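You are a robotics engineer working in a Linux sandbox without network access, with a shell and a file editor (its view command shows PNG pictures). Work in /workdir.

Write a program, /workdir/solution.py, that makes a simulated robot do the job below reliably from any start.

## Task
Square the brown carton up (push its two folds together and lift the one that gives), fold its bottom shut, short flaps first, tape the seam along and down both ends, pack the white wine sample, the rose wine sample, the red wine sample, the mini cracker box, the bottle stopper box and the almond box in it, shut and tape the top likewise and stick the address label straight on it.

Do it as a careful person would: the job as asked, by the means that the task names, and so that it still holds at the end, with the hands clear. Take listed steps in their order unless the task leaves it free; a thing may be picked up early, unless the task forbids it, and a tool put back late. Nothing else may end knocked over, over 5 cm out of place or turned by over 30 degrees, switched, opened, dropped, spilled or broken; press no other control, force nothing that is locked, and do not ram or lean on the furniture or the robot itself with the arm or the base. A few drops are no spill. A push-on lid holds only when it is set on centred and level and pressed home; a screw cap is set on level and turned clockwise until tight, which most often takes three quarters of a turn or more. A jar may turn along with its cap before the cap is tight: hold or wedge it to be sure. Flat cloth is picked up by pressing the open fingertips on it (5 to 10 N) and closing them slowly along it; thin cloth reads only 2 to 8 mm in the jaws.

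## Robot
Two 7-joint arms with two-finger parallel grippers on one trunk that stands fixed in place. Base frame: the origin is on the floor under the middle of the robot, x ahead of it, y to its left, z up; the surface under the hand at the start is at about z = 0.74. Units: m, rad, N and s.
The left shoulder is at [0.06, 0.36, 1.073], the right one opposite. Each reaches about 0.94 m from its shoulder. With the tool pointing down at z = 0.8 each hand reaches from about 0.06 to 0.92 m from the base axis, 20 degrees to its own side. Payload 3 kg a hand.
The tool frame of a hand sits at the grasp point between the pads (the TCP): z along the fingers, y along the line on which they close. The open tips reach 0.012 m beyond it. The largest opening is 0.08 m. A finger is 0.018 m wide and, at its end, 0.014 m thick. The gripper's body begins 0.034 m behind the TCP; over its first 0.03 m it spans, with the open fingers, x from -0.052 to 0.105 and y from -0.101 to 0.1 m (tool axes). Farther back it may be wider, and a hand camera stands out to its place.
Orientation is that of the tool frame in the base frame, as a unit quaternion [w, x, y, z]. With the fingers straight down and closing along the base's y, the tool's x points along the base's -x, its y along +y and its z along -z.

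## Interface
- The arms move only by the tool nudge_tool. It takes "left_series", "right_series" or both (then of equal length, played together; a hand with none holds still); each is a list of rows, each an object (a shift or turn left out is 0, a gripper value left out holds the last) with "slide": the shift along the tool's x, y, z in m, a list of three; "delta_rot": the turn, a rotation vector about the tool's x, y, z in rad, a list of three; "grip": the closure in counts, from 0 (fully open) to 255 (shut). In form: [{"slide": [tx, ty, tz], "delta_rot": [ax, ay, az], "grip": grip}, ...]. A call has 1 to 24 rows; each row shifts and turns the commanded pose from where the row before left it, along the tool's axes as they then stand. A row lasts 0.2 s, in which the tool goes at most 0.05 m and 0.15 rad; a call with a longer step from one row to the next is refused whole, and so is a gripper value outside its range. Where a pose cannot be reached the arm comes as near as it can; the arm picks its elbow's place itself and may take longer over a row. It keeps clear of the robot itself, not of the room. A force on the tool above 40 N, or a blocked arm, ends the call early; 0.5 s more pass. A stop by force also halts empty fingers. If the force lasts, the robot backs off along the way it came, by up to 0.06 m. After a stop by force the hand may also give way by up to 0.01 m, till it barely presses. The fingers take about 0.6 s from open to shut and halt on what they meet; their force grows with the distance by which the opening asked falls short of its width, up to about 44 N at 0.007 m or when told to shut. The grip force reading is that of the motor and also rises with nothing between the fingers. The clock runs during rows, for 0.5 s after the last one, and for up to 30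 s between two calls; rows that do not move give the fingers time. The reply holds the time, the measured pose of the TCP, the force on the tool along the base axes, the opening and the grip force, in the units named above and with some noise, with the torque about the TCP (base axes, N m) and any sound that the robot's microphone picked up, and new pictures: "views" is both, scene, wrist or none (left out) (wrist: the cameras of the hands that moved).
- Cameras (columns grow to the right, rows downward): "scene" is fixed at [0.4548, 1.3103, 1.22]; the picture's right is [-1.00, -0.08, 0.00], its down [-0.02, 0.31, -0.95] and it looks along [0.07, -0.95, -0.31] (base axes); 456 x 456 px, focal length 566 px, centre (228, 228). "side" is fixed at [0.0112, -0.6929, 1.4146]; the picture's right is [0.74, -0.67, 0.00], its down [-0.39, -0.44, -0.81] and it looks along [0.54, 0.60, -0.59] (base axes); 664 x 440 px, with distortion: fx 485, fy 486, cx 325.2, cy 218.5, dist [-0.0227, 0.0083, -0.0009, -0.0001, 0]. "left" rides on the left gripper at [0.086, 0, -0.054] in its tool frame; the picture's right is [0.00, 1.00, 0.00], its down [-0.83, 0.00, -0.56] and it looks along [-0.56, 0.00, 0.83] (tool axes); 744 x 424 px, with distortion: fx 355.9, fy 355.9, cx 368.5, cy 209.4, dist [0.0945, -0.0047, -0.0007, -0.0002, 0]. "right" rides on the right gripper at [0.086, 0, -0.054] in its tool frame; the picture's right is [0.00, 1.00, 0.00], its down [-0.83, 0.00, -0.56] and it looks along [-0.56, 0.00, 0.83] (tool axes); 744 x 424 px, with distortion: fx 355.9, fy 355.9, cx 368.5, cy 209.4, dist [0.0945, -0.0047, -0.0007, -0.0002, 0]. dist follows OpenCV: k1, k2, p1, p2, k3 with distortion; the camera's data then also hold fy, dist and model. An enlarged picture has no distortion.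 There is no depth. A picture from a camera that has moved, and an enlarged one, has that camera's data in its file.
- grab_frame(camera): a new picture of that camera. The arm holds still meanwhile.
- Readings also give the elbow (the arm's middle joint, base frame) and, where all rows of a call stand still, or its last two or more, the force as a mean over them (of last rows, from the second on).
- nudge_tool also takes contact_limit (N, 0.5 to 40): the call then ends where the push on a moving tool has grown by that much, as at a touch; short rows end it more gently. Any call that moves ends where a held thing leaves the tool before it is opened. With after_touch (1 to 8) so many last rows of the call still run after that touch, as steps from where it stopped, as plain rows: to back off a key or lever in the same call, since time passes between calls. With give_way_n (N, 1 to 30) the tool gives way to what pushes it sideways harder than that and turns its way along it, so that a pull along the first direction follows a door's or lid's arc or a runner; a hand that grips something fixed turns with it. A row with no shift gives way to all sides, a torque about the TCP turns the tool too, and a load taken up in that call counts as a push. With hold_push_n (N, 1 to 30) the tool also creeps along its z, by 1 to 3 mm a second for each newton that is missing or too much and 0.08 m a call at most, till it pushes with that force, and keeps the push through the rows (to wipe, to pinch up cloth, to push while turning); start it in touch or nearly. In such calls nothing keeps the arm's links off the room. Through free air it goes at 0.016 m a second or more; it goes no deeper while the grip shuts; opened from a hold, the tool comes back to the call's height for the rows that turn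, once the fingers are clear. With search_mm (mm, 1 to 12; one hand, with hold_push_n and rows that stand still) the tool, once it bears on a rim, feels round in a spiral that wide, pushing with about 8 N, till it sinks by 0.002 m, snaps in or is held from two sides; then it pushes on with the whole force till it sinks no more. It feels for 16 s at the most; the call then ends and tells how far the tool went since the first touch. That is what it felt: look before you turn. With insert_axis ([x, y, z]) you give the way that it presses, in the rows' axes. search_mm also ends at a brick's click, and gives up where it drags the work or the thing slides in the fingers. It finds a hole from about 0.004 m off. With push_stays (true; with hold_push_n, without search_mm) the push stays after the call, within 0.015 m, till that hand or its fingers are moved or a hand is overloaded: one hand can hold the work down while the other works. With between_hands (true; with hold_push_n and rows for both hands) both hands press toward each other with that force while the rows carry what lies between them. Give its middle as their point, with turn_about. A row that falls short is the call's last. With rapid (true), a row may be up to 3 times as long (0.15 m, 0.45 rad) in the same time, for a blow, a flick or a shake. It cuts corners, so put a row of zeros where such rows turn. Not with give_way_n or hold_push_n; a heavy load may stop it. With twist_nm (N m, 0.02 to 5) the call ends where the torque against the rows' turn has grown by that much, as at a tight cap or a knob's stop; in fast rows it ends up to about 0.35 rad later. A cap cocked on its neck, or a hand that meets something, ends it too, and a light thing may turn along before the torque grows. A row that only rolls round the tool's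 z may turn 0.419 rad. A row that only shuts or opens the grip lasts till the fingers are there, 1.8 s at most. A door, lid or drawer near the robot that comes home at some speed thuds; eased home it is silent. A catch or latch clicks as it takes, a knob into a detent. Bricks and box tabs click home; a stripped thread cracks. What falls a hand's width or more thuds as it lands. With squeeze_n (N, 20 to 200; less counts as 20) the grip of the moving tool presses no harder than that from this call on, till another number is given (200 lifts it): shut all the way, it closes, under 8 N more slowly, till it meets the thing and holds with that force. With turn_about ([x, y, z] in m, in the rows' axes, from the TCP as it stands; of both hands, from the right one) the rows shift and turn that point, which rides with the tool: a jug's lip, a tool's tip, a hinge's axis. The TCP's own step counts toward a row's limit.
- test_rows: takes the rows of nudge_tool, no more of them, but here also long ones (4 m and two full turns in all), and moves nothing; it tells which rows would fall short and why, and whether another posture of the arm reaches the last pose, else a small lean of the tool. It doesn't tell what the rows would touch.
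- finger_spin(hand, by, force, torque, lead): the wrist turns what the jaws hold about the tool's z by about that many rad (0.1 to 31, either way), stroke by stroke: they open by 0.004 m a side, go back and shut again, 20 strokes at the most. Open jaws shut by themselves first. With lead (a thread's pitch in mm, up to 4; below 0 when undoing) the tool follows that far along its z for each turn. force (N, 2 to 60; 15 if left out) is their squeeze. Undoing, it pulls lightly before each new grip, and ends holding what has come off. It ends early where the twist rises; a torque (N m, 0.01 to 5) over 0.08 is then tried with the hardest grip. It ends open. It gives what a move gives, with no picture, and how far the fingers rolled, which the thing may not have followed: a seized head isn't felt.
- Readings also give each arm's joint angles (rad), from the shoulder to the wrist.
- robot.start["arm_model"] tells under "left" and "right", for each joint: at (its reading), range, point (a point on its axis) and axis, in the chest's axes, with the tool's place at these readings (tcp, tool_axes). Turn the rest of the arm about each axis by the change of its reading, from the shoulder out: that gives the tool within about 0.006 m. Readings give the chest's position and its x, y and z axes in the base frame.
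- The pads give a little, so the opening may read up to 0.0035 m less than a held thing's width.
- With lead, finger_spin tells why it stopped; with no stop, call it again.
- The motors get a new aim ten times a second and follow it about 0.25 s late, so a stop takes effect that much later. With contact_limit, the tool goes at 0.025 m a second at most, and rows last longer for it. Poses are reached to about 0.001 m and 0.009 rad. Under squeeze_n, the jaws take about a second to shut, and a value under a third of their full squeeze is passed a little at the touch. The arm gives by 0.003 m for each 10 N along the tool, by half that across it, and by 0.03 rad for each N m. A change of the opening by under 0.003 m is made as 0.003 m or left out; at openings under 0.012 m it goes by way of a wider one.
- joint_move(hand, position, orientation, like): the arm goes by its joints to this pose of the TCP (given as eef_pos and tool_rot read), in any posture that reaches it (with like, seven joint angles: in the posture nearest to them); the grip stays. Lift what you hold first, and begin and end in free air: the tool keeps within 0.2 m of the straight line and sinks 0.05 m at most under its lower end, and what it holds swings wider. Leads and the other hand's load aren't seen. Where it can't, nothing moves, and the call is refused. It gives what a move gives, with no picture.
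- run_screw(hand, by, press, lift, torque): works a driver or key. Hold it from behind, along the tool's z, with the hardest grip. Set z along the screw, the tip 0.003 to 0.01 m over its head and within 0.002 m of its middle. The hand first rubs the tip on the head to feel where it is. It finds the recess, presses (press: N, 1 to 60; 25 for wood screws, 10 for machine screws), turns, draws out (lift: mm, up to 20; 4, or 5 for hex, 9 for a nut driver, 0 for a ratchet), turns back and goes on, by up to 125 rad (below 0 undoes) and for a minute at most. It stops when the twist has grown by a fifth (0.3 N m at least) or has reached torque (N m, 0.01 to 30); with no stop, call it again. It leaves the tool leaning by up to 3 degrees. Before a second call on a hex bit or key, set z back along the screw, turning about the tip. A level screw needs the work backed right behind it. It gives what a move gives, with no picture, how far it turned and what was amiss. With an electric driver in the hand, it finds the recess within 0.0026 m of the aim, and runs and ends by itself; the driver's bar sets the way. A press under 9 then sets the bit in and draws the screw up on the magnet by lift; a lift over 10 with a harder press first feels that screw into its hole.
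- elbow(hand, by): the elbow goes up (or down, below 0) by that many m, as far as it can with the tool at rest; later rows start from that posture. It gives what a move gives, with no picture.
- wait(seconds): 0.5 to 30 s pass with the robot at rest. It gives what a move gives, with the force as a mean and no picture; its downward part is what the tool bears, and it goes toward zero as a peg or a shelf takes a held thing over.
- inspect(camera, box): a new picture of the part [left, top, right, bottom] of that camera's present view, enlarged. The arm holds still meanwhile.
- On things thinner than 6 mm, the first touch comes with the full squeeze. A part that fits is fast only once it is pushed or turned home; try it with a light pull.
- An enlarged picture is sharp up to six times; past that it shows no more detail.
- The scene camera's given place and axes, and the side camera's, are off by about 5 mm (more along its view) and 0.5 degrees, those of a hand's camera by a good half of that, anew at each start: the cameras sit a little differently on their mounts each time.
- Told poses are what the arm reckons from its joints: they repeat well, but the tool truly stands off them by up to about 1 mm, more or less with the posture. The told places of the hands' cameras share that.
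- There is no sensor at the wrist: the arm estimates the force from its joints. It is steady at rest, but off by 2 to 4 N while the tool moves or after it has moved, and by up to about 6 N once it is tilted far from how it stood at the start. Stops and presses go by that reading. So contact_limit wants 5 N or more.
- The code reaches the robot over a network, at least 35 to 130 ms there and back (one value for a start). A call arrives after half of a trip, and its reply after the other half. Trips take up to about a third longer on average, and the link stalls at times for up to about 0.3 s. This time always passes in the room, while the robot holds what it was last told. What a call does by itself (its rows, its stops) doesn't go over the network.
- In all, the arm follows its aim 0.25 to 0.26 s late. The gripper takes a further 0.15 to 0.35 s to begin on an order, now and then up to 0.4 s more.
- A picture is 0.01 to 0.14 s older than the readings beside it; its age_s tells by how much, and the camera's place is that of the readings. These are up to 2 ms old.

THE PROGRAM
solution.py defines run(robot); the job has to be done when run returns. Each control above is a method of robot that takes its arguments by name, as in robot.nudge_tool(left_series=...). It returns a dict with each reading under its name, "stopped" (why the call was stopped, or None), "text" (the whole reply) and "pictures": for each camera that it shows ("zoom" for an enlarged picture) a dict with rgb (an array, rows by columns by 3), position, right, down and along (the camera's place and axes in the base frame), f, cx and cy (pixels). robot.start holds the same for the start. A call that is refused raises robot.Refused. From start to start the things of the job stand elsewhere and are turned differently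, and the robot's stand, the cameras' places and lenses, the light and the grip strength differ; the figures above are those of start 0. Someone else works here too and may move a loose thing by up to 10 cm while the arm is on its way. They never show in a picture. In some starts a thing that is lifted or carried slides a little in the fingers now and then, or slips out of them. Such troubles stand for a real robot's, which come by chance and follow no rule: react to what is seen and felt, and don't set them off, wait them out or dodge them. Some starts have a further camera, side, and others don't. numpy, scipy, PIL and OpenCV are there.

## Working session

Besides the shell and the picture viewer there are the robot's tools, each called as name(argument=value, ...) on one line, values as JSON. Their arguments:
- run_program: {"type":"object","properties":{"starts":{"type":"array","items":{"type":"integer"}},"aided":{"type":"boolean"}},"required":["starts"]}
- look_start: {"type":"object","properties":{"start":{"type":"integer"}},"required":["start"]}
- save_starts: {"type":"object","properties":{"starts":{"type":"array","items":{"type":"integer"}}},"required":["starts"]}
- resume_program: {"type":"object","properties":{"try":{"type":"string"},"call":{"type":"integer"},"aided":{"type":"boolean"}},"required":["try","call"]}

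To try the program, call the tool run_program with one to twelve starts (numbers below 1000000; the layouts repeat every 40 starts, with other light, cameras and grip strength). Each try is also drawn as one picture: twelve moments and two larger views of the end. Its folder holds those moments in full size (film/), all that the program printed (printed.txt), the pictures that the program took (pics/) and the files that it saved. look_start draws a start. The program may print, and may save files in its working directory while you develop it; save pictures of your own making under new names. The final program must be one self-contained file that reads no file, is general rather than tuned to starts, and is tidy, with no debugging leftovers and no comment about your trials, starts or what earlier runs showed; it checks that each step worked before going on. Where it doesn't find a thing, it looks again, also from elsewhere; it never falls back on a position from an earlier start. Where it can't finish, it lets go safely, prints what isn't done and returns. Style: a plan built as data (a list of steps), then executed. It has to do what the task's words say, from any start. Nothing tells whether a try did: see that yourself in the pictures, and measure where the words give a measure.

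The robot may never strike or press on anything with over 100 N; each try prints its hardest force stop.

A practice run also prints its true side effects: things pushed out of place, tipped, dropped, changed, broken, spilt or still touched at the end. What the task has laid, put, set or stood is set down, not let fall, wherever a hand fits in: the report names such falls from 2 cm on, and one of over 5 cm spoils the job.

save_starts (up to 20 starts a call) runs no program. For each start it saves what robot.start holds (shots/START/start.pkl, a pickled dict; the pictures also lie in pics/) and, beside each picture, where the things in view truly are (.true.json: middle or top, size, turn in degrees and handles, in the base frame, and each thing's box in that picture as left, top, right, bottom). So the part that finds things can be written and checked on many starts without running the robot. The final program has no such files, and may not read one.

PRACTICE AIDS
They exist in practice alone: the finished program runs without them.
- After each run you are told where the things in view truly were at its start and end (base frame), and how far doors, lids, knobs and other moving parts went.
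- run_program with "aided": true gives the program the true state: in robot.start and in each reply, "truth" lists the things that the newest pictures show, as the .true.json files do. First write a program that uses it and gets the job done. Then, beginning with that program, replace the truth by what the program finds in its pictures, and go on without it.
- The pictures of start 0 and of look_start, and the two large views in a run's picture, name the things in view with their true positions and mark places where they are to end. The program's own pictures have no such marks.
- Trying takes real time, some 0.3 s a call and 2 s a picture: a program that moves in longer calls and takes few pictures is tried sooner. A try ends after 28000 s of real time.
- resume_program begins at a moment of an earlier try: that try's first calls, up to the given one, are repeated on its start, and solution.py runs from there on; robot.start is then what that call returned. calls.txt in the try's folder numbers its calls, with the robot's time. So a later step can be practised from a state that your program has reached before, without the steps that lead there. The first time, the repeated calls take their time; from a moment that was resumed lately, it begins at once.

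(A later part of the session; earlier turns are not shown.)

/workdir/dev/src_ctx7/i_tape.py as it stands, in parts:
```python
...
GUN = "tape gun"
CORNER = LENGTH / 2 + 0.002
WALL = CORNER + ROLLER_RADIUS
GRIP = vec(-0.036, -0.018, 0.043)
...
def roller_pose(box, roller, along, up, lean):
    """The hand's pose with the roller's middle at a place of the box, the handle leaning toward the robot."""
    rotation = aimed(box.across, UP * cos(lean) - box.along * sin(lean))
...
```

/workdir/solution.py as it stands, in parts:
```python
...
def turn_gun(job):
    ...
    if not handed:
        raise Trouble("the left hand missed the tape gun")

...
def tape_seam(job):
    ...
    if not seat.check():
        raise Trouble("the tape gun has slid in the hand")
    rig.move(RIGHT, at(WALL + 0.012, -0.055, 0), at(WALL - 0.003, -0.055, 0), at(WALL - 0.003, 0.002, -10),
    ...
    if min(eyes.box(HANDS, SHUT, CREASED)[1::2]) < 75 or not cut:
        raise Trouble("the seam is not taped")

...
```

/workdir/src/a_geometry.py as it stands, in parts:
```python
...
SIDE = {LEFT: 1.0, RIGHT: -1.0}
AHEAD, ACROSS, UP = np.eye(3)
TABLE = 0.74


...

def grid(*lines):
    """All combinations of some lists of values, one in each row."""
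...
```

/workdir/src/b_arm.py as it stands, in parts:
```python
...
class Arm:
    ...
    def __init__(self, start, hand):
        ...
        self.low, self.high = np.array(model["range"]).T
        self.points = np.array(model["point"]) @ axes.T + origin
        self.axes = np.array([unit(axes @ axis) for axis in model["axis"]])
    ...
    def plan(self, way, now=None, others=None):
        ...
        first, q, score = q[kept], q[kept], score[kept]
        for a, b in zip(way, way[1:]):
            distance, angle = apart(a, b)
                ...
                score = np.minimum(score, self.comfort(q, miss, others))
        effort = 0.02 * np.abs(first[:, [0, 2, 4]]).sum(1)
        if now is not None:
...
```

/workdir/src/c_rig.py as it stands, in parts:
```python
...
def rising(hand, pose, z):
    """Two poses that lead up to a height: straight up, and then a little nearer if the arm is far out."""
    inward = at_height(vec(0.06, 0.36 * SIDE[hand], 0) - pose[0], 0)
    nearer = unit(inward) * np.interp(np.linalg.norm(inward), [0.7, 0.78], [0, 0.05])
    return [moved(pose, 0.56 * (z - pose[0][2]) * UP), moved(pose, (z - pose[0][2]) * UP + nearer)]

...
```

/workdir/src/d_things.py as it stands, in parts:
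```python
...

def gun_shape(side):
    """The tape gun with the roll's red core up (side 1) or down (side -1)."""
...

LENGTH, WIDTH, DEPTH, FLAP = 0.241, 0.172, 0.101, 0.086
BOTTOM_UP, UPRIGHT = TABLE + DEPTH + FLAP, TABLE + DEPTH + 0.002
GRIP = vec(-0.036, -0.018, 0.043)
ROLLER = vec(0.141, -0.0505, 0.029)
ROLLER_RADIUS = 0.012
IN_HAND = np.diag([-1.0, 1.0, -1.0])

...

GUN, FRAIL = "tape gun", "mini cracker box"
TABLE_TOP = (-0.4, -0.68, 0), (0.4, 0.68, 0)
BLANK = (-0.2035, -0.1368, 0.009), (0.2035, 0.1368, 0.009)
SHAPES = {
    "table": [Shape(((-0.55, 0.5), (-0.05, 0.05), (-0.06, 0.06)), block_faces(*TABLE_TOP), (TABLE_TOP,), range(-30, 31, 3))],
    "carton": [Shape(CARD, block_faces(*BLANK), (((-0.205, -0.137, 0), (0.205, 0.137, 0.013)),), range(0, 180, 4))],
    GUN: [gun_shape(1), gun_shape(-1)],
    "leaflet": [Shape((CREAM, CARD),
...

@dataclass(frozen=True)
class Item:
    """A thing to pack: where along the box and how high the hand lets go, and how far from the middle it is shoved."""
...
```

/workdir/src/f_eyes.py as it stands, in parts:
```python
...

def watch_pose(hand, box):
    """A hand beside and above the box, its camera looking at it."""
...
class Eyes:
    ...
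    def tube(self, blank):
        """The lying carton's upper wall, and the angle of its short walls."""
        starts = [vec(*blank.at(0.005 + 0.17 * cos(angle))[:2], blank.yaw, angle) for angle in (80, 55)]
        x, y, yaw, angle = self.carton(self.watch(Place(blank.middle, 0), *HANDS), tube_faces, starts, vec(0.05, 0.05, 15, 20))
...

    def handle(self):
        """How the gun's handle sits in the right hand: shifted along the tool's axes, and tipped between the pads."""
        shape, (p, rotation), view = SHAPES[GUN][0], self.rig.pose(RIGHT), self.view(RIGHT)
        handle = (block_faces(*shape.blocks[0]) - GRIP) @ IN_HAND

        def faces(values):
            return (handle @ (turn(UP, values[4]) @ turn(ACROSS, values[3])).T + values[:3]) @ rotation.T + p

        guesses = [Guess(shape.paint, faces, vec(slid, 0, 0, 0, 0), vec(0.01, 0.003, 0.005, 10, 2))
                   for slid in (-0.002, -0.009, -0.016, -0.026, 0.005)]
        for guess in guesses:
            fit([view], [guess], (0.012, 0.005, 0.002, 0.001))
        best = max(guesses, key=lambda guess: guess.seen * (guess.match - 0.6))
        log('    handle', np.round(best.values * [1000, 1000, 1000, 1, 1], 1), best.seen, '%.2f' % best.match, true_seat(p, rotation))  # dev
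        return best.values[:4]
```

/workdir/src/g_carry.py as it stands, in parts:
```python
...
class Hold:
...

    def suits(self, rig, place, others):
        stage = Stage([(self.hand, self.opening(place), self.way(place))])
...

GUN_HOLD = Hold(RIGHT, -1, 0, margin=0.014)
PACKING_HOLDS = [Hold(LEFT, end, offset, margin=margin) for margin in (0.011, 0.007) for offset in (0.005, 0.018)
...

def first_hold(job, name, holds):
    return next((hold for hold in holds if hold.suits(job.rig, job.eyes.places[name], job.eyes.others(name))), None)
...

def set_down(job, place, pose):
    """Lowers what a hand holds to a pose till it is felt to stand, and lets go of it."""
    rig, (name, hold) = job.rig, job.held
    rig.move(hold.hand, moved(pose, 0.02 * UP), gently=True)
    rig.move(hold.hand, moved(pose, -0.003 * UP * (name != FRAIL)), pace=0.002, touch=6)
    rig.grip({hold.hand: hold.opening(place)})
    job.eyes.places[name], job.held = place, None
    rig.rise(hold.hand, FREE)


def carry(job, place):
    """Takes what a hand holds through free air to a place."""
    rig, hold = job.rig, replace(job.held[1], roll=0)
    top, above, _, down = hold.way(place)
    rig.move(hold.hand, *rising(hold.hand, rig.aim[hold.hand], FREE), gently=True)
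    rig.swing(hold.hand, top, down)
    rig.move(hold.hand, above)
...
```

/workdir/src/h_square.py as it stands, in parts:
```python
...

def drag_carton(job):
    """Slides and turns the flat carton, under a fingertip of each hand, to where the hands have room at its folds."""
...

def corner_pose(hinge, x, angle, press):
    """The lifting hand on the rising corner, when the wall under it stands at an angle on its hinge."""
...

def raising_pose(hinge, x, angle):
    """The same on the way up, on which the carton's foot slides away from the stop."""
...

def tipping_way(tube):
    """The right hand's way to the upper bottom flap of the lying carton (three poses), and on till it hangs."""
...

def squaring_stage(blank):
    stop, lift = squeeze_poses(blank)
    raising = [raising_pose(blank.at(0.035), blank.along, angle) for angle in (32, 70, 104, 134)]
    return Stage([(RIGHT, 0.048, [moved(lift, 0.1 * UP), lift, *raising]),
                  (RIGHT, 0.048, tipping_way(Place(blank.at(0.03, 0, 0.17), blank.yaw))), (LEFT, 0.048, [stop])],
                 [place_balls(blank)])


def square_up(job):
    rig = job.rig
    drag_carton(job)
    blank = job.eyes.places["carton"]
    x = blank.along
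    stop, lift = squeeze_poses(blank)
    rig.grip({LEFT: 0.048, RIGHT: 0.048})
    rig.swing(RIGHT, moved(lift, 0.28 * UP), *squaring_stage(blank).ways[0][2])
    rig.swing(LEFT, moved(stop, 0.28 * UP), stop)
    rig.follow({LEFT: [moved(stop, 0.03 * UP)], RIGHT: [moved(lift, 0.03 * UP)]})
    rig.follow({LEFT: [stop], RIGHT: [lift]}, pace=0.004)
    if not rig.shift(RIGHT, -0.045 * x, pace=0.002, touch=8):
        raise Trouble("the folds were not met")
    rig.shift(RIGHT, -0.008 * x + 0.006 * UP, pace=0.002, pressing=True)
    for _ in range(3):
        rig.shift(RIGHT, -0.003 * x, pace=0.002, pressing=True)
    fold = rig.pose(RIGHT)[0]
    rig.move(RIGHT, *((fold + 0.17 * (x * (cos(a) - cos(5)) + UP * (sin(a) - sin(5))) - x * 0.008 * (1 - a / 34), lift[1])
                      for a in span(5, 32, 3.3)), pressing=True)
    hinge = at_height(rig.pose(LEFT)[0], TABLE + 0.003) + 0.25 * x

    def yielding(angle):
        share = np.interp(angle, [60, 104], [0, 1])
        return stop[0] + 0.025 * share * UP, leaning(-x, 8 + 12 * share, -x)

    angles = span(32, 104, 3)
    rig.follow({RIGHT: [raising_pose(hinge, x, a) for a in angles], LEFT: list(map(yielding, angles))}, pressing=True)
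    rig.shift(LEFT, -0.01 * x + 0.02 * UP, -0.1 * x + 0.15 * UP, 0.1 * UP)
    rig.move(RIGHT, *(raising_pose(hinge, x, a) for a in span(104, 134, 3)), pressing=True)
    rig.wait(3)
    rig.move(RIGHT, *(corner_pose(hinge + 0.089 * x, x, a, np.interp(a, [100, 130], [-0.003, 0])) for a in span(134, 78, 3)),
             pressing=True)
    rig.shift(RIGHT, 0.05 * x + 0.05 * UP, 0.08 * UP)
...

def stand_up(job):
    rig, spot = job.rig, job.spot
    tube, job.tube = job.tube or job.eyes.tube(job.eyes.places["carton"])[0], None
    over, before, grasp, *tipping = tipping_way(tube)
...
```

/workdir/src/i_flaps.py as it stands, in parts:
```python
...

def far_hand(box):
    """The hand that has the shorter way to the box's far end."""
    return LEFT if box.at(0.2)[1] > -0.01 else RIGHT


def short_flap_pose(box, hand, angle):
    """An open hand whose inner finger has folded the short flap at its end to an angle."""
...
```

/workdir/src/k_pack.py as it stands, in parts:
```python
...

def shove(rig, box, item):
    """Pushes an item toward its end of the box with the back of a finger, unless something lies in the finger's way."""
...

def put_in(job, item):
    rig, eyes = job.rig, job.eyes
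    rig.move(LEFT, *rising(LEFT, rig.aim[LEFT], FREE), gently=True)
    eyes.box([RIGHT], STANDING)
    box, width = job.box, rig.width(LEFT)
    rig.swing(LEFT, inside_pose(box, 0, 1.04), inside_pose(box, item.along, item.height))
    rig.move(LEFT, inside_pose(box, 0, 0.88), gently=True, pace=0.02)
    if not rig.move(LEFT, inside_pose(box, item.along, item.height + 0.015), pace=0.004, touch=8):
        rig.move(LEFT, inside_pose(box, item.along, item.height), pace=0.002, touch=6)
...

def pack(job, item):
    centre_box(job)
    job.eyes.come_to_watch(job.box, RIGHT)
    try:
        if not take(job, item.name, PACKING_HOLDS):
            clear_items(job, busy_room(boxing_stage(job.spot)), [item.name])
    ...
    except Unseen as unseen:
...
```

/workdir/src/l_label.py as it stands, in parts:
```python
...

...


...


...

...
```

```bash
cd /workdir && cp -r src dev/src_ctx8 && cat > /tmp/e.py <<'E'
exec(open('tools/sub.py').read())
# reach margin
sub('b_arm.py','''        self.points = np.array(model["point"])''','''        self.low[3] = 0.55  # the elbow is never quite stretched
        self.points = np.array(model["point"])''')
sub('a_geometry.py','AHEAD, ACROSS, UP = np.eye(3)\n','AHEAD, ACROSS, UP = np.eye(3)\nSHOULDER = {hand: np.array([0.06, 0.36 * SIDE[hand], 0]) for hand in HANDS}\n')
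sub('a_geometry.py','def grid(*lines):','''def in_steps(poses, pace, swing):
    """The poses after the first on a way, at most a pace (m) and a swing (rad) apart."""
    return [between(a, b, share) for a, b in zip(poses, poses[1:]) for distance, angle in [apart(a, b)]
            for share in span(0, 1, 1 / max(1, distance / pace, angle / swing))]


def stretch(hand, p):
    """How far a point lies from a shoulder, seen from above."""
    return math.dist(p[:2], SHOULDER[hand][:2])


def grid(*lines):''')
cut('b_arm.py','        for a, b in zip(way, way[1:]):','        effort =','''        for pose in in_steps(way, 0.08, 0.3):
            q, miss = self.solve(q, pose, 5)
            score = np.minimum(score, self.comfort(q, miss, others))
''')
cut('c_rig.py','    inward = at_height(vec(0.06','    return [moved(pose, 0.56','''    nearer = unit(at_height(SHOULDER[hand] - pose[0], 0)) * np.interp(stretch(hand, pose[0]), [0.7, 0.78], [0, 0.05])
''')
sub('e_views.py','stretch','lens',0)
# gun attitudes
cut('d_things.py','def gun_shape(side):','LENGTH, WIDTH','''def fallen_gun(roll, pitch):
    """The tape gun as it may lie after a fall: rolled about its length, and its nose raised."""
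    rotation = turn(ACROSS, -pitch) @ turn(AHEAD, roll)
    rim = [[SPOOL + 0.0535 * heading(a + b) + z * UP for b, z in ((0, -0.024), (20, -0.024), (20, 0.024), (0, 0.024))]
           for a in range(0, 360, 20)]
    faces = np.concatenate([block_faces(*HANDLE), rim, *(disc_faces(SPOOL + z * UP, 0.0535) for z in (-0.024, 0.024)),
                            block_faces(ROLLER - (0.012, 0.012, 0.024), ROLLER + (0.012, 0.012, 0.024))]) @ rotation.T
    lift = -min(faces[..., 2].min(), 0.058 * cos(roll)) * UP
    corners = [block_faces(*block).reshape(-1, 3) @ rotation.T + lift for block in GUN_BLOCKS]
    return Shape((RED, ORANGE), faces + lift, tuple((tuple(c.min(0)), tuple(c.max(0))) for c in corners), range(0, 360, 5),
                 rotation @ (GRIP - 0.014 * UP) + lift + 0.014 * UP, 0.022)


''')
sub('d_things.py','ROLLER = vec(0.141, -0.0505, 0.029)\nROLLER_RADIUS = 0.012\n','''SPOOL, ROLLER, ROLLER_RADIUS = vec(0.036, 0.009, 0.029), vec(0.141, -0.0505, 0.029), 0.012
HANDLE = (-0.152, -0.0285, 0.015), (-0.023, -0.0075, 0.042)
GUN_BLOCKS = HANDLE, ((-0.018, -0.045, 0), (0.09, 0.063, 0.058)), ((0.09, -0.063, 0), (0.154, -0.007, 0.056))
''')
sub('d_things.py','''GUN, FRAIL = "tape gun", "mini cracker box"
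''','''GUN, FRAIL = "tape gun", "mini cracker box"
FLAT_GUN = Shape(RED, np.concatenate([block_faces(*HANDLE), disc_faces(SPOOL + 0.025 * UP, 0.036)]), GUN_BLOCKS,
                 range(0, 360, 5), GRIP, 0.022)
UPTURNED_GUN, GUN_ON_ROLLER, GUN_ON_ROLL = fallen_gun(180, 0), fallen_gun(90, 6.5), fallen_gun(-90, 21)
''')
sub('d_things.py','GUN: [gun_shape(1), gun_shape(-1)],','GUN: [FLAT_GUN, UPTURNED_GUN, GUN_ON_ROLLER, GUN_ON_ROLL],')
sub('d_things.py','GLARE = ','RED = ANY, (0.5, 9), (-0.05, 0.35)\nORANGE = ANY, (0.3, 0.7), (0.45, 9)\nGLARE = ')
# eyes
sub('f_eyes.py','''        starts = [vec(*blank.at(0.005 + 0.17 * cos(angle))[:2], blank.yaw, angle) for angle in (80, 55)]''',
'''        starts = [vec(*blank.at(foot + 0.17 * cos(angle))[:2], blank.yaw, angle)
                  for foot, angle in ((0.005, 80), (-0.01, 55), (-0.05, 25), (-0.085, 4))]''')
cut('f_eyes.py','    def handle(self):',None,'''    def handle(self):
        """Where the gun's handle ends in the right hand (along the tool's x), and how it is tipped between the pads."""
        (p, rotation), view = self.rig.pose(RIGHT), self.view(RIGHT)
        handle = (block_faces(*HANDLE) - GRIP) @ IN_HAND

        def faces(values):
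            return (handle @ (turn(UP, values[4]) @ turn(ACROSS, values[3])).T + values[:3]) @ rotation.T + p

        line = np.arange(-0.005, -0.03, -0.0005)
        colours, clear = view.colours(grid(line, np.linspace(-0.004, 0.004, 9), 0.001).reshape(9, -1, 3) @ rotation.T + p)
        _, red, yellow = colours.mean(0).T
        end = line[np.argmax(np.cumsum(((yellow < 0.53 * red) & (clear.min(0) == 1)) - 0.5))]
        guess = Guess(RED, faces, np.zeros(5), vec(0.02, 0.003, 0.001, 10, 2))
        fit([view], [guess], (0.005, 0.002, 0.001))
        log('    handle %.1f' % (end * 1000), np.round(guess.values * [1000, 1000, 1000, 1, 1], 1), '%.2f' % guess.match, true_seat(p, rotation))  # dev
        return vec(end, guess.values[3])

    def tape(self):
        """Whether tape lies all along the seam and down both ends."""
        box, far = self.places["carton"], far_hand(self.places["carton"])
        across = (-0.05, -0.04, 0.04, 0.05, -0.013, -0.008, 0.008, 0.013)

        def contrast(view, along, up):
            colours, _ = view.colours(box.outer(grid(along, across, up)).reshape(len(across), -1, 3))
            return np.linalg.norm(np.median(colours[4:], 0)[:, 1:] - np.median(colours[:4], 0)[:, 1:], axis=1)

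        tops, ends = [], []
        for hand, end in ((far, 1), (OTHER[far], -1)):
            outward = unit(end * box.along + 0.4 * SIDE[hand] * box.across)
            self.rig.swing(hand, (box.at(0.14 * end, 0.09 * SIDE[hand], 0.1), leaning(outward, 10, outward)))
            view = self.view(hand)
            self.rig.swing(hand, watch_pose(hand, box))
            tops.append(contrast(view, np.linspace(-0.11, 0.11, 23), 0.003))
            ends.append(contrast(view, end * CORNER, np.linspace(-0.012, -0.024, 4)))
            log('    tape', end, np.round(tops[-1][::2] * 100).astype(int), np.round(100 * contrast(view, end * CORNER, 0.003 - np.arange(0.01, 0.08, 0.005))).astype(int))  # dev
        return np.concatenate([np.max(tops, 0), *ends]).min() > 0.08

    def stuck_label(self):
        """The label's place on top of the box, or None."""
        box, label = self.places["carton"], SHAPES["label"][0]
        shape = replace(label, faces=label.faces * (1, 1, 0) + (UPRIGHT + 0.003 - TABLE) * UP)
        place = self.find(self.watch(box, *HANDS), "label", [shape], box.middle, self.others("label", "carton"))
        return place if place and covered(place.middle, box, 0) else None
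''')
sub('i_flaps.py','''def far_hand(box):
    """The hand that has the shorter way to the box's far end."""
    return LEFT if box.at(0.2)[1] > -0.01 else RIGHT


''','')
sub('f_eyes.py','def watch_pose(hand, box):','''def far_hand(box):
    """The hand that has the shorter way to the box's far end."""
    return LEFT if box.at(0.2)[1] > -0.01 else RIGHT


def watch_pose(hand, box):''')
sub('d_things.py','BOTTOM_UP, UPRIGHT =','CORNER = LENGTH / 2 + 0.002\nBOTTOM_UP, UPRIGHT =')
# carrying
cut('g_carry.py','    def suits(self','GUN_HOLD =','''    def onward(self, place, goal):
        """The poses that take the thing on to a goal, if there is one, turning the way round that the wrist can."""
        def wound(pose):
            easy = bearing(pose[0] - SHOULDER[self.hand]) + 135 * SIDE[self.hand]
            return easy + wrap(bearing(pose[1][:, 0]) - easy)

        if goal is None:
            return []
        first = moved(self.pose(place), 0.045 * UP)
        if goal[1][2, 2] > -0.3:
            ahead = turn(UP, np.clip(wrap(place.yaw), -25, 25) - place.yaw) @ first[1]
            return self.onward(place, (first[0], ahead)) + [goal]
        yaw = wound(goal) - wound(first)
        unwound = goal[0], turn(UP, -yaw) @ goal[1]
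        return [(p, turn(UP, share * yaw) @ rotation) for share in np.linspace(0, 1, 4)
                for p, rotation in [between(first, unwound, share)]]

    def suits(self, rig, place, others, goal=None):
        balls = hand_balls(self.opening(place), *self.way(place))
        return ((balls[:, 2] - balls[:, 3]).min() > TABLE + 0.003 and room(balls, [place]) > 0
                and room(balls, others) > (0.001 if place.shape in SHAPES[GUN] else 0.003)
                and rig.comfort(self.hand, self.way(place) + self.onward(place, goal)) > 0.1)


''')
cut('g_carry.py','def first_hold(','def set_down(','''def first_hold(job, name, holds, goal=None):
    place, others = job.eyes.places[name], job.eyes.others(name)
    return next((hold for hold in holds if hold.suits(job.rig, place, others, goal)), None)


def approach(job, hold, place, goal):
    """Brings an open hand over a thing, in a posture from which it can carry the thing to a goal."""
    rig, way = job.rig, hold.way(place)
    if np.linalg.norm(rig.aim[OTHER[hold.hand]][0] - way[0][0]) < 0.4:
        rig.rest(OTHER[hold.hand])
    rig.rise(hold.hand, FREE)
    rig.grip({hold.hand: hold.opening(place)})
    rig.swing(hold.hand, *way, *hold.onward(place, goal))
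    rig.move(hold.hand, way[1])


def grip_lightly(rig, hand, width):
    """Closes the jaws in short strokes, each ending a little narrower, till they just bear on a frail thing."""
    rig.grip({hand: width + 0.006}, squeeze=200)
    for gap in (0.0015, 0, -0.0006, -0.0009):
        rig.grip({hand: width + gap + 0.004})
        rig.grip({hand: width + gap})
        if rig.reading[hand + "_gripper_force"] > 1.4:
            return


def take(job, name, holds, goal):
    """Grips a thing with the first of some holds that suits, and tells which; None if none does."""
    rig, eyes = job.rig, job.eyes
    for _ in range(5):
        seen, hold = eyes.places[name], first_hold(job, name, holds, goal)
        if not hold or seen.shape in (GUN_ON_ROLLER, GUN_ON_ROLL):
            return None
        hand = hold.hand
        log('   ', name, *vars(hold).values())  # dev
        approach(job, hold, seen, goal)
        view = eyes.view(hand)
        rig.move(hand, hold.way(seen)[2])
        place = eyes.locate(name, view, eyes.view(hand))
        place.yaw = seen.yaw + wrap(place.yaw - seen.yaw, place.shape.yaws.stop)
        if place.shape is not seen.shape or np.linalg.norm(place.middle - seen.middle) > 0.01 or abs(place.yaw - seen.yaw) > 10:
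            continue
        if rig.aim[hand][0][2] > FREE:
            approach(job, hold, place, goal)
        *_, near, grasp = hold.way(place)
        rig.move(hand, near, moved(grasp, 0.03 * UP), pace=0.01)
        if rig.move(hand, grasp, pace=0.004, touch=8):
            continue
        if name == FRAIL:
            grip_lightly(rig, hand, place.shape.width)
        else:
            rig.grip({hand: 0}, squeeze=200 if name == GUN else 20)
        if name == FRAIL: log('    frail', rig.width(hand), rig.reading[hand + "_gripper_force"])  # dev
        if rig.holds(hand, place.shape.width):
            job.held = name, hold
            return hold
        rig.grip({hand: hold.opening(place)})
    raise Trouble(f"the {name} was not caught")


def low_way(job, poses):
    """A way for the hand that holds something, lifted just clear of all things, so that its load cannot fall far."""
    name, hold = job.held
    place, others = job.eyes.places[name], job.eyes.others(name)
    p, rotation = hold.pose(place)
    load = np.vstack([HAND_BALLS, finger_balls(place.shape.width), carried(place_balls(place), (-p @ rotation, rotation.T))])
    way, lifts = poses[:1] + in_steps(poses, 0.02, 0.12), []
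    for pose in way:
        balls = carried(load, pose)
        least = max(0, TABLE + 0.045 - (balls[:, 2] - balls[:, 3]).min())
        lifts.append(next(lift for lift in least + np.arange(0, 1, 0.01) if room(balls + (0, 0, lift, 0), others) > 0.012))
    steps = np.abs(np.arange(len(way)) - np.arange(len(way))[:, None])
    return [moved(pose, lift * UP) for pose, lift in zip(way, (lifts - 0.05 * np.maximum(0, steps - 1)).max(1))]


def carry(job, *poses):
    """Takes what a hand holds through some poses, or over them where things are in the way."""
    hand = job.held[1].hand
    job.rig.move(hand, *low_way(job, [job.rig.aim[hand], *poses]), gently=True, pace=0.028)


''')
cut('g_carry.py','def set_down(',None,'''def set_down(job, place, pose):
    """Lowers what a hand holds to a pose till it is felt to stand, and lets go of it."""
    rig, (name, hold) = job.rig, job.held
    rig.move(hold.hand, moved(pose, 0.02 * UP), gently=True)
    rig.move(hold.hand, moved(pose, -0.003 * UP * (name != FRAIL)), pace=0.002, touch=6)
    rig.grip({hold.hand: hold.opening(place)})
    job.eyes.places[name], job.held = place, None
    rig.rise(hold.hand, FREE)


def put_at(job, place):
    """Carries what a hand holds to a place and sets it down there."""
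    hold = replace(job.held[1], roll=0)
    carry(job, *hold.onward(place, job.rig.aim[hold.hand])[::-1])
    set_down(job, place, hold.pose(place))
''')
# squaring
cut('h_square.py','def drag_carton(job):','def corner_pose','''def dragging_points(way):
    """For each hand, its fingertip's points on the flat carton along as much of a way as the arms can follow."""
    def followed(along, across, first):
        points = []
        for place in way:
            angle = first + place.yaw - way[0].yaw
            pair = [place.at(along, across) + 0.115 * SIDE[hand] * heading(angle) for hand in HANDS]
            if abs(angle - 90) > 30 or max(map(stretch, HANDS, pair)) > 0.77 or (np.abs(place.inner(pair)) > (0.16, 0.125, 1)).any():
                break
            points.append(pair)
        return points

    choices = sorted(grid(np.linspace(-0.12, 0.12, 13), np.linspace(-0.1, 0.1, 11), range(62, 119, 7)),
                     key=lambda choice: math.hypot(*choice[:2]) + 0.0003 * abs(choice[2] - 90))
    points = max((followed(*choice) for choice in choices), key=len)
    if len(points) < 2:
        raise Trouble("the carton is out of reach")
    return dict(zip(HANDS, zip(*points)))


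def drag_carton(job):
    """Slides and turns the flat carton, under a fingertip of each hand, to where the hands have room at its folds."""
    rig = job.rig

    def poses(part, height):
        return {hand: [(p + height * UP, leaning(SIDE[hand] * ACROSS, 5, SIDE[hand] * ACROSS)) for p in points[hand][part]]
                for hand in HANDS}

    for _ in range(6):
        blank = job.eyes.locate("carton", *job.eyes.watch(Place(job.box.middle, 0), *HANDS))
        if np.linalg.norm(blank.middle - job.flat.middle) < 0.008 and abs(wrap(blank.yaw - job.flat.yaw)) < 3:
            return blank
        points = dragging_points([blank] + drag_way(blank, job.flat, job.crowding))
        rig.grip({LEFT: 0, RIGHT: 0})
        rig.follow(poses(slice(1), 0.2))
        rig.follow(poses(slice(1), 0.036), pace=0.02)
        rig.follow(poses(slice(1), 0.018), pace=0.002, pressing=True)
        rig.follow(poses(slice(1, None), 0.018), pace=0.008, pressing=True)
        rig.follow(poses(slice(-1, None), 0.26))
    raise Trouble("the carton does not slide")


def stop_pose(blank, angle=0):
    """The left hand that stops one fold, leaning back as the wall beside it rises to an angle."""
    share = np.interp(angle, [60, 104], [0, 1])
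    return blank.at(-0.22, 0, 0.013 + 0.025 * share), leaning(-blank.along, 8 + 12 * share, -blank.along)


def push_pose(blank):
    """The right hand, ready to push at the fold that gives."""
    return blank.at(0.223, 0, 0.014), leaning(-blank.along, 5, blank.along)


''')
cut('h_square.py','def raising_pose','def tipping_way','''def foot_slide(angle):
    """How far the carton's foot has slid away from the stop when its walls stand at an angle."""
    return np.interp(angle, [55, 70, 90, 104, 134], [0, 0.017, 0.032, 0.045, 0.091])


def raising_pose(hinge, x, angle):
    return corner_pose(hinge + foot_slide(angle) * x, x, angle, np.interp(angle, [105, 125], [0.004, 0.002]))


''')
cut('h_square.py','def squaring_stage','def stand_up','''def squaring_stage(blank):
    push = push_pose(blank)
    raising = [raising_pose(blank.at(0.015), blank.along, angle) for angle in (32, 70, 104, 120, 134)]
    return Stage([(RIGHT, 0.048, [moved(push, 0.1 * UP), push, *raising]),
                  (RIGHT, 0.048, tipping_way(Place(blank.at(0.02, 0, 0.17), blank.yaw))), (LEFT, 0.048, [stop_pose(blank)])],
                 [place_balls(blank)])


def come_to_folds(rig, blank, stop, push):
    rig.grip({LEFT: 0.048, RIGHT: 0.048})
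    rig.swing(RIGHT, (at_height(push[0], 1.035), push[1]), push, *squaring_stage(blank).ways[0][2][2:])
    rig.swing(LEFT, moved(stop, 0.28 * UP), stop)
    rig.follow({LEFT: [moved(stop, 0.03 * UP)], RIGHT: [moved(push, 0.03 * UP)]})
    rig.follow({LEFT: [stop], RIGHT: [push]}, pace=0.004)


def squeeze_folds(rig, blank):
    """Pushes the folds together and lifts the one that gives to 32 degrees. Tells where the wall under it is hinged."""
    x = blank.along
    if not rig.shift(RIGHT, -0.045 * x, pace=0.002, touch=8):
        raise Trouble("the folds were not met")
    rig.shift(RIGHT, -0.008 * x + 0.006 * UP, pace=0.002, pressing=True)
    for _ in range(3):
        rig.shift(RIGHT, -0.003 * x, pace=0.002, pressing=True)
    fold = rig.pose(RIGHT)[0], push_pose(blank)[1]
    rig.move(RIGHT, *(moved(fold, 0.17 * (x * (cos(a) - cos(5)) + UP * (sin(a) - sin(5))) - x * 0.008 * (1 - a / 34))
                      for a in span(5, 32, 3.3)), pressing=True)
    return at_height(rig.pose(LEFT)[0], TABLE + 0.003) + 0.25 * x


def raise_fold(rig, blank, hinge, angle):
    """Takes the walls from an angle well past upright, holds them there and lets them spring back to square."""
    x, angles = blank.along, span(angle, 104, 3)
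    rig.follow({RIGHT: [raising_pose(hinge, x, a) for a in angles], LEFT: [stop_pose(blank, a) for a in angles]}, pressing=True)
    rig.shift(LEFT, -0.01 * x + 0.02 * UP, -0.1 * x + 0.15 * UP, -0.05 * x + 0.1 * UP)
    rig.move(RIGHT, *(raising_pose(hinge, x, a) for a in span(104, 134, 3)), pressing=True)
    rig.wait(3)
    rig.move(RIGHT, *(corner_pose(hinge + 0.089 * x, x, a, np.interp(a, [100, 130], [-0.003, 0])) for a in span(134, 78, 3)),
             pressing=True)
    rig.shift(RIGHT, 0.05 * x + 0.05 * UP, 0.08 * UP)


def square_up(job):
    rig, eyes = job.rig, job.eyes
    tube, angle = eyes.tube(job.box) if job.squeezed else (None, 0)
    if angle < 7:
        blank = drag_carton(job)
        come_to_folds(rig, blank, stop_pose(blank), push_pose(blank))
        job.squeezed = True
        raise_fold(rig, blank, squeeze_folds(rig, blank), 32)
    elif angle < 72:
        hinge = at_height(tube.at(0.12 - 0.17 * cos(angle) - foot_slide(angle)), TABLE + 0.003)
        blank = Place(at_height(hinge - 0.035 * tube.along, TABLE), tube.yaw, job.box.shape)
        corner = raising_pose(hinge, tube.along, angle)
        come_to_folds(rig, blank, stop_pose(blank, angle), moved(corner, 0.025 * tube.along))
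        rig.move(RIGHT, corner, pace=0.003, pressing=True)
        raise_fold(rig, blank, hinge - 0.005 * tube.along, angle)
    job.tube, angle = eyes.tube(job.box)
    if angle < 72:
        raise Trouble("the carton does not stay open")


''')
sub('h_square.py','job.eyes.tube(job.eyes.places["carton"])[0]','job.eyes.tube(job.box)[0]')
E
python3 /tmp/e.py
cat > src/j_tape.py <<'E'


# ---------------------------------------------------------------- taping
# The right hand holds the gun upright from the side and draws it from the far end toward the robot.

WALL = CORNER + ROLLER_RADIUS
GUN_BALLS = np.array([(*IN_HAND @ (vec(x, y, 0.029) - GRIP), radius) for x, y, radius in
                      ((0.036, 0.009, 0.058), (0.125, -0.036, 0.036), (-0.14, -0.018, 0.02))])


def roller_pose(box, along, up, lean, aside=0.0):
    """The hand's pose with the roller's middle at a place of the box, the handle leaning toward the robot."""
    rotation = aimed(box.across, UP * cos(lean) - box.along * sin(lean))
    return box.at(along, -aside, up) - rotation @ IN_HAND @ (ROLLER - GRIP), rotation


def ready_pose(box):
    return roller_pose(box, WALL + 0.03, -0.04, 0, 0.15)


def leaving_pose(box):
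    return roller_pose(box, -WALL - 0.04, -0.04, 30, 0.15)


def taping_stage(box):
    way = [roller_pose(box, *stop) for stop in ((WALL + 0.025, -0.055, 0), (WALL, 0.002, -10), (0.03, 0.01, 8),
                                                (-CORNER, 0.01, 48), (-WALL, -0.057, 55), (-WALL - 0.025, -0.057, 37))]
    return Stage([(RIGHT, 0.022, [ready_pose(box), *way, leaving_pose(box)])], [carried(GUN_BALLS, ready_pose(box), *way)])


def tip_gun_over(job):
    """Pushes a gun that stands on its edge over onto its underside."""
    rig, gun = job.rig, job.eyes.places[GUN]
    way = gun.across * (1 if gun.shape is GUN_ON_ROLLER else -1)
    top = at_height(gun.outer(np.mean(gun.shape.blocks[1], 0)), TABLE + 0.1)
    hand = min(HANDS, key=lambda hand: stretch(hand, top))
    first, last = ((top + reach * way, aimed(-UP, -AHEAD)) for reach in (-0.055, 0.035))
    rig.rest(OTHER[hand])
    rig.rise(hand, FREE)
    rig.grip({hand: 0})
    rig.swing(hand, *rising(hand, first, FREE)[::-1], first, last)
    rig.move(hand, moved(first, 0.08 * UP), first, pace=0.02)
    rig.move(hand, last, pace=0.005, touch=10)
    rig.rise(hand, FREE)
    job.eyes.locate(GUN)


def turn_gun(job):
    """For a gun taken upside down: the left hand holds it by the handle's end and turns it round."""
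    rig, gun = job.rig, job.eyes.places[GUN]
    carry(job, *GUN_HOLD.onward(gun, (vec(0.47, min(-0.1, job.box.middle[1] - 0.24), 0.98), aimed(ACROSS, UP))))
    side = rig.aim[RIGHT][0], aimed(ACROSS, UP)
    turning = [(side[0] + 0.014 * ACROSS + 0.1 * UP, aimed(-UP, heading(yaw))) for yaw in (90, 45, 0, -45, -90)]
    rig.grip({LEFT: 0.05})
    rig.swing(LEFT, moved(turning[0], 0.06 * UP + 0.15 * ACROSS), *turning)
    rig.move(LEFT, moved(turning[0], 0.06 * UP))
    rig.move(LEFT, turning[0], pace=0.01)
    rig.grip({LEFT: 0}, squeeze=200)
    try:
        if not rig.holds(LEFT, 0.022):
            raise Trouble("the left hand missed the tape gun")
        rig.grip({RIGHT: 0.05})
        rig.move(RIGHT, moved(side, -0.1 * ACROSS), pace=0.02)
        rig.move(LEFT, *turning[1:], gently=True)
        rig.move(RIGHT, side, pace=0.01)
        rig.grip({RIGHT: 0}, squeeze=200)
        gun.shape = FLAT_GUN
    finally:
        rig.grip({LEFT: OPEN})
    rig.shift(LEFT, 0.06 * UP, 0.25 * ACROSS)


def gun_suits(job, gun, *more):
    """Whether the right hand can take the gun from a place to the box, among the things on the table and some more."""
    return GUN_HOLD.suits(job.rig, gun, [*job.eyes.others(GUN), *more], ready_pose(job.spot))


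def put_gun_away(job, coming):
    """Sees to it that the gun lies flat where it is easy to take, and out of the way of a coming stage."""
    busy = busy_room(coming(job))
    for _ in range(6):
        gun = job.eyes.places[GUN]
        if gun.shape in (GUN_ON_ROLLER, GUN_ON_ROLL):
            tip_gun_over(job)
        elif gun.shape is FLAT_GUN and room(busy, [gun]) > 0.002 and gun_suits(job, gun, job.spot):
            return
        elif not move_thing(job, GUN, busy):
            break
    raise Trouble("the tape gun cannot be got at")


def press_flaps_shut(rig, box):
    shut = box.at(-0.02, 0, TIP - 0.004), aimed(-UP, -box.along)
    rig.grip({LEFT: OPEN})
    rig.swing(LEFT, moved(shut, 0.13 * UP + 0.12 * box.across), moved(shut, 0.1 * UP), shut)
    rig.move(LEFT, moved(shut, 0.1 * UP), moved(shut, 0.05 * UP))
    rig.move(LEFT, shut, pace=0.005, pressing=True)


def steady_box(rig, box):
    """Takes the left hand off the seam, and has it hold the box by its left flap."""
    rotation = leaning(box.across, 40, box.across)
    steady = box.at(-0.02, 0.055, 0.003) - TIP * rotation[:, 2], rotation
    rig.shift(LEFT, 0.04 * UP, pace=0.01)
    rig.shift(LEFT, 0.03 * UP + 0.05 * box.across - 0.03 * box.along)
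    rig.move(LEFT, moved(steady, 0.04 * UP + 0.02 * box.across - 0.03 * box.along), moved(steady, 0.015 * UP))
    rig.move(LEFT, steady, pace=0.002, pressing=True)


def draw_tape(job):
    """Takes the gun, rolls its tape up the far end, along the seam and down the near end, and cuts it there."""
    rig, eyes, box = job.rig, job.eyes, job.box

    def at(along, up, lean):
        p, rotation = roller_pose(box, along, up, lean)
        return p - slid * rotation[:, 0], rotation

    if not take(job, GUN, [GUN_HOLD], ready_pose(box)) or eyes.places[GUN].shape is not FLAT_GUN:
        raise Trouble("the tape gun does not lie ready")
    gripped = np.clip(eyes.handle(), (-0.02, -3), (-0.011, 3))
    press_flaps_shut(rig, box)
    carry(job, *GUN_HOLD.onward(eyes.places[GUN], ready_pose(box)))
    rig.move(RIGHT, roller_pose(box, WALL + 0.03, -0.04, 0), gently=True)
    slid, tipped = eyes.handle() - gripped
    if abs(slid) > 0.006 or abs(tipped) > 5:
        raise Trouble("the tape gun has slid in the hand")
    rig.move(RIGHT, at(WALL + 0.012, -0.055, 0), at(WALL - 0.004, -0.055, 0), at(WALL - 0.004, 0.002, -10),
             *(at(CORNER + 0.008 * cos(a), 0.002 + 0.009 * sin(a), -10) for a in span(0, 90, 15)),
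             at(0.095, 0.0105, 0), pace=0.004, pressing=True)
    steady_box(rig, box)
    slid, _ = eyes.handle() - gripped
    rig.move(RIGHT, *(at(s, 0.01, np.interp(s, [-CORNER, 0.03, 0.095], [48, 8, 0])) for s in span(0.095, -CORNER, 0.01)),
             pace=0.02, pressing=True)
    slid, _ = eyes.handle() - gripped
    rig.move(RIGHT, *(at(-CORNER - 0.008 * sin(a), 0.002 + 0.009 * cos(a), 48 + a / 13) for a in span(0, 90, 15)),
             at(-WALL + 0.004, -0.057, 55), pace=0.004, pressing=True)
    for first, last in ((55, 37), (37, 31)):
        rig.move(RIGHT, *(at(-WALL + 0.002, -0.057, lean) for lean in span(first, last, 2)), pace=0.008, pressing=True)
        if "snap" in rig.reading["text"]:
            break
    rig.move(RIGHT, at(-WALL - 0.025, -0.057, 40), pace=0.006)
    rig.move(RIGHT, at(-WALL - 0.04, -0.04, 30), leaving_pose(box), gently=True)


def is_taped(job):
    return min(job.eyes.box(HANDS, CREASED, SHUT)[1::2]) > 75 and job.eyes.tape()


def tape_seam(job, coming):
    """Tapes the box's upper seam, once more if the tape has a gap, and lays the gun clear of a coming stage."""
    for _ in range(3):
        if is_taped(job):
            tape_pictures(job.box)  # dev
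            return
        put_gun_away(job, lambda job: taping_stage(job.box))
        centre_box(job)
        draw_tape(job)
        put_at(job, gun_parking(job, busy_room(coming(job))) or job.eyes.places[GUN])
        job.rig.shift(LEFT, 0.02 * UP + 0.01 * job.box.across, 0.12 * UP + 0.15 * job.box.across)
        job.rig.move(LEFT, watch_pose(LEFT, job.box))
    raise Trouble("the seam is not taped")
E
cat > /tmp/e.py <<'E'
exec(open('tools/sub.py').read())
cut('k_pack.py','def put_in(job, item):','    if not rig.move(LEFT, inside_pose(box, item.along, item.height + 0.015)','''def put_in(job, item):
    rig, eyes = job.rig, job.eyes
    eyes.box([RIGHT], STANDING)
    box, width = job.box, rig.width(LEFT)
    carry(job, *job.held[1].onward(eyes.places[item.name], packing_goal(box)))
    rig.move(LEFT, inside_pose(box, 0, 0.88), gently=True, pace=0.02)
''')
sub('k_pack.py','def shove(rig','''def packing_goal(box):
    return inside_pose(box, 0, 0.82)


def shove(rig''')
cut('k_pack.py','def pack(job, item):','    if job.held:\n        put_in','''def pack(job, item):
    centre_box(job)
    try:
        for _ in range(3):
            job.eyes.come_to_watch(job.box, RIGHT)
            fallen_in = covered(job.eyes.places[item.name].middle, job.box, -0.015)
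            if fallen_in or take(job, item.name, PACKING_HOLDS, packing_goal(job.box)):
                break
            clear_items(job, busy_room(boxing_stage(job.spot)), [item.name])
        else:
            raise Trouble(f"the {item.name} cannot be got at")
    except Unseen as unseen:
        print(f"{unseen} on the table; looking into the box")
''')
# label
cut('l_label.py','def lay_label(job):',None,'''def lay_label(job):
    rig, box = job.rig, job.box
    way = laying_way(box, job.pinch)
    rig.move(RIGHT, *way[:2], gently=True, pace=0.02)
    rig.move(RIGHT, *way[2:], pace=0.004)
    rig.grip({RIGHT: 0.02})
    job.pinch = None
    rig.shift(RIGHT, -0.03 * box.across, pace=0.004)
    rig.shift(RIGHT, -0.04 * box.across + 0.2 * UP)


def stick_label(job):
    job.eyes.box(HANDS, SHUT)
    if job.eyes.stuck_label():
        return
    if job.pinch is None:
        peel_label(job)
    lay_label(job)
    if not job.eyes.stuck_label():
        raise Trouble("the label is not on the box")


def press_label(job):
    """Dabs the whole label down with the fingertips."""
    rig, box = job.rig, job.box

    def seen():
        label = job.eyes.stuck_label()
        if not label:
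            raise Trouble("the label is not on the box")
        return Place(at_height(label.middle, UPRIGHT), box.yaw + wrap(label.yaw - box.yaw, 180))

    def dab(along, up):
        return laid.at(along, 0, TIP + up), aimed(-UP, -laid.along)

    laid = seen()
    rig.swing(RIGHT, dab(0.046, 0.18), dab(0.046, 0), dab(-0.046, 0))
    for opening in (0.008, 0.042):
        rig.grip({RIGHT: opening})
        rig.move(RIGHT, dab(0.046, 0.03))
        rig.move(RIGHT, *(dab(along, up) for along in np.linspace(0.046, -0.046, 5)
                          for up in (0.016, 0.008, 0.004, 0.002, 0, 0, 0.016)), pressing=True)
    rig.rise(RIGHT, FREE)
    skew = seen().yaw - box.yaw
    log('    label skew %.1f' % skew); label_report(box)  # dev
    if abs(skew) > 10:
        raise Trouble(f"the label is {abs(skew):.0f} degrees askew")
''')
sub('l_label.py','''    rig.move(RIGHT, *peeling[2:], pace=0.006)
''','''    rig.move(RIGHT, *peeling[2:], pace=0.006)
    job.pinch = skew
''')
# layout
sub('m_layout.py','    fetching = gun_stage(gun).balls()\n','    fetching = hand_balls(0.05, *GUN_HOLD.way(gun))\n')
sub('m_layout.py','    return any(hold.suits(job.rig, place, others) for hold in holds)','    return any(hold.suits(job.rig, place, others, packing_goal(job.spot)) for hold in holds)')
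sub('m_layout.py','''if max(math.hypot(p[0] - 0.06, p[1] - 0.36 * SIDE[hand]) for hand in (LEFT, hold.hand)) < 0.78]''','''if max(stretch(LEFT, p), stretch(hold.hand, p)) < 0.78]''')
sub('m_layout.py','''PACKING_HOLDS[:2]) and hold.suits(job.rig, place, others)), None)''','''PACKING_HOLDS[:2])
                 and hold.suits(job.rig, place, others, hold.pose(now))), None)''')
cut('m_layout.py','def gun_suits','def clear_items','''def gun_parking(job, busy, hold=GUN_HOLD):
    """The gun's own place, or the nearest to it that is out of the way."""
    home, now, others = job.gun_home, job.eyes.places[GUN], job.eyes.others(GUN)
    places = [Place(at_height(p, TABLE), p[2], now.shape)
              for p in grid(np.arange(0.38, 0.87, 0.02), np.arange(-0.7, -0.05, 0.02), range(-105, 106, 15))]
    places.sort(key=lambda place: np.linalg.norm(place.middle - home.middle) + 0.002 * abs(place.yaw))
    choices = [(Place(home.middle, home.yaw, now.shape), 0.003)] + [(place, 0.012) for place in places]
    return next((place for place, gap in choices
                 if covered(place.outer(grid((-0.04, 0.15), (-0.06, 0.06), 0)), job.eyes.places["table"], -gap).all()
                 and room(place_balls(place), others) > gap and room(busy, [place]) > gap
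                 and room(hand_balls(0.05, GUN_HOLD.pose(place)), others) > gap - 0.003 and gun_suits(job, place, job.spot)
                 and (hold is GUN_HOLD or hold.suits(job.rig, place, others, hold.pose(now)))), None)


def move_thing(job, name, busy):
    """Sets a thing down where it is out of the way and easy to take. Tells whether there was a way to try that."""
    def parking():
        return gun_parking(job, busy, level) if name == GUN else item_parking(job, name, level, busy)

    hold = first_hold(job, name, GUN_HOLDS if name == GUN else MOVING_HOLDS)
    level = hold and (replace(hold, roll=0) if hold.roll else hold)
    place = hold and parking()
    if place and take(job, name, [hold], level.pose(place)):
        if hold is GUN_HOLD and job.eyes.places[GUN].shape is UPTURNED_GUN:
            turn_gun(job)
        put_at(job, place if place.shape is job.eyes.places[name].shape else parking() or job.eyes.places[name])
    return bool(place)


''')
cut('m_layout.py','    dragging = Stage(',None,'''    dragging = list(map(place_balls, drag_way(job.box, job.flat, job.crowding)))
    squaring, boxing = squaring_stage(job.flat), boxing_stage(job.spot)
    coming = Stage(squaring.ways + boxing.ways, dragging + squaring.loads + boxing.loads)
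    clear_items(job, busy_room(coming), [item.name for item in ITEMS])
    put_gun_away(job, lambda job: coming)
''')
cut('m_layout.py','def busy_room','    return balls[balls','''def busy_room(stage):
    """Balls for the room that a stage takes near the table."""
    balls = stage.balls()
''')
sub('g_carry.py','def first_hold(','''GUN_HOLDS = [GUN_HOLD, *sorted((hold for hold in MOVING_HOLDS if not hold.offset), key=lambda hold: hold.hand == LEFT)]


def first_hold(''')
sub('g_carry.py','RIGHT))\n\n\nGUN_HOLDS','RIGHT))\nGUN_HOLDS')
# plan
sub('x_plan.py','''self.gun_home = self.seat = self.held = None
        self.on_end = False''','''self.gun_home = self.held = self.pinch = None
        self.squeezed = self.on_end = False''')
cut('x_plan.py','\n    def look_at_blank','\n\ndef look_round','')
cut('x_plan.py','def clear_hands','@dataclass(frozen=True)\nclass Step','''def clear_hands(job):
    """Takes the hands off the work and rests them. What they hold is put back, what they lost is looked for."""
    rig, (name, hold) = job.rig, job.held or (None, None)
    if job.held and not rig.holds(hold.hand, job.eyes.places[name].shape.width):
        job.held = None
    empty = [hand for hand in HANDS if not (job.held and hand == hold.hand)]
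    with suppress(Trouble):
        rig.follow({hand: [moved(rig.pose(hand), -0.03 * rig.pose(hand)[1][:, 2])] for hand in empty}, pace=0.01)
    for hand in sorted(empty, key=lambda hand: -rig.pose(hand)[0][2]):
        with suppress(Trouble):
            rig.rise(hand, FREE)
        rig.swing(hand, REST[hand])
    if job.held:
        put_at(job, job.eyes.places[name])
        rig.rest(hold.hand)
    elif name:
        job.eyes.locate(name)


''')
sub('x_plan.py','''    Step("tape the bottom", tape_seam),
''','''    Step("tape the bottom", tape_seam, (box_work,)),
    Step("lay the tape gun aside", put_gun_away, (box_work,)),
''')
sub('x_plan.py','''    Step("tape the top", tape_seam),
    Step("peel the label off", peel_label),
    Step("lay the label on", lay_label, attempts=2),
''','''    Step("tape the top", tape_seam, (label_work,)),
    Step("put the tape gun back", put_gun_away, (label_work,), attempts=2, needed=False),
    Step("stick the label on", stick_label),
''')
sub('x_plan.py','    attempts: int = 4\n','    attempts: int = 4\n    needed: bool = True\n')
sub('l_label.py','def labelling_stage(job)','def label_work(job)')
sub('m_layout.py','def on_table(','''def box_work(job):
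    return boxing_stage(job.spot)


def on_table(''')
sub('k_pack.py','busy_room(boxing_stage(job.spot))','busy_room(box_work(job))')
cut('y_run.py','def run(',None,'''def run(robot):
    job, undone = Job(robot), list(PLAN)
    for step in PLAN:
        if carry_out(job, step):
            undone.remove(step)
        elif step.needed:
            break
    print("Not done: " + "; ".join(step.name for step in undone) if undone else "The parcel is packed, taped and labelled.")
''')
sub('z_dev.py',"fold tape flip pack0 pack1 pack2 pack3 pack4 pack5 fold2 tape2 peel lay press clear","fold tape gun flip pack0 pack1 pack2 pack3 pack4 pack5 fold2 tape2 gun2 label press clear")
sub('z_dev.py',"if not carry_out(job, step): log","if not carry_out(job, step) and step.needed: log")
sub('z_dev.py',"    if isinstance(o, Seat): return {'__seat': (o.first, o.change)}\n","")
cut('z_dev.py',"    if '__seat' in o:","    if '__place' in o:","    if '__seat' in o: return None\n")
sub('z_dev.py',"        if 'side' in CAMS: zoom('side', box.at(-0.04, 0, -0.01), 0.11)\n","")
E
python3 /tmp/e.py; python3 tools/build.py; cat > /tmp/p3.py <<'E'
exec(open('/workdir/tools/vis.py').read())
def chk(job,poses,pre=(),post=()):
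    w=low_way(job,poses); h=job.held[1].hand; c=job.rig.comfort(h,[*pre,*w[::3],w[-1],*post])
    return '^%d'%(100*(max(p[0][2] for p in w)-TABLE))+('' if c>.2 else '(c%.2f)'%c)
def take(job,name,holds,goal):
    h=first_hold(job,name,holds,goal); job.held=h and (name,h)
    if not h: out.append('NOTAKE')
    return h
def put_at(job,place):
    name,h=job.held; now=h.pose(job.eyes.places[name])
    out.append(name[:3]+('' if h.pitch==h.roll==0 else '/%d/%d'%(h.pitch,h.roll))+'R'*(h.hand==RIGHT)+chk(job,[now,*replace(h,roll=0).onward(place,now)[::-1]])); job.eyes.places[name]=place
def tape(j,coming):
    put_gun_away(j,lambda j:taping_stage(j.box)); g=P[GUN]; j.held=GUN,GUN_HOLD; st=taping_stage(j.box).ways[0][2]
    a=chk(j,[GUN_HOLD.pose(g),*GUN_HOLD.onward(g,ready_pose(j.box))],post=st); p=gun_parking(j,busy_room(coming(j)))
    if not p: out.append('NOPARK'); p=g
    out.append('| G'+a+chk(j,GUN_HOLD.onward(p,leaving_pose(j.box))[::-1],pre=st)+'m'*int(np.linalg.norm(p.middle-g.middle)>0)); P[GUN]=p; put_gun_away(j,coming)
for n in eval(sys.argv[1]):
    j=job_of(n); t0=time.time(); LOG.clear(); out=[]; P=j.eyes.places; j.gun_home=P[GUN]
    try:
        make_room(j); out[:0]=['%.2f %.2f %.0f'%(*l[1][0],l[1][1]) for l in LOG if 'best' in l[0]]
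        b=j.box; k=0
        while k<6:
            w=[b]+drag_way(b,j.flat,j.crowding); m=len(dragging_points(w)[LEFT]); k+=1; b=w[m-1]
            if m==len(w): break
        out.append('d%d'%k)
        P['carton']=j.spot; tape(j,box_work)
        P['carton']=box_at(j.spot.middle,j.spot.yaw,UPRIGHT)
        for i in ITEMS:
            if h:=take(j,i.name,PACKING_HOLDS,packing_goal(j.box)):
                s=chk(j,[h.pose(P[i.name]),*h.onward(P[i.name],packing_goal(j.box))])
                if 'c' in s: out.append(i.name[:3]+s)
            del P[i.name]
        tape(j,label_work)
        s=label_work(j); out.append('lab %d c%.2f'%(peeling_skew(j.rig,P['label']),s.comfort(j.rig,-9)))
    except Trouble as t: out.append(t)
    print(n,'%.0fs'%(time.time()-t0),*out,flush=True)
E
sh /tmp/all.sh /tmp/p3.py | cut -c1-220
```

```text
Still running in the background as job /tmp/bash_jobs.1000/ceb51f486aa5 (pid 4954).
```

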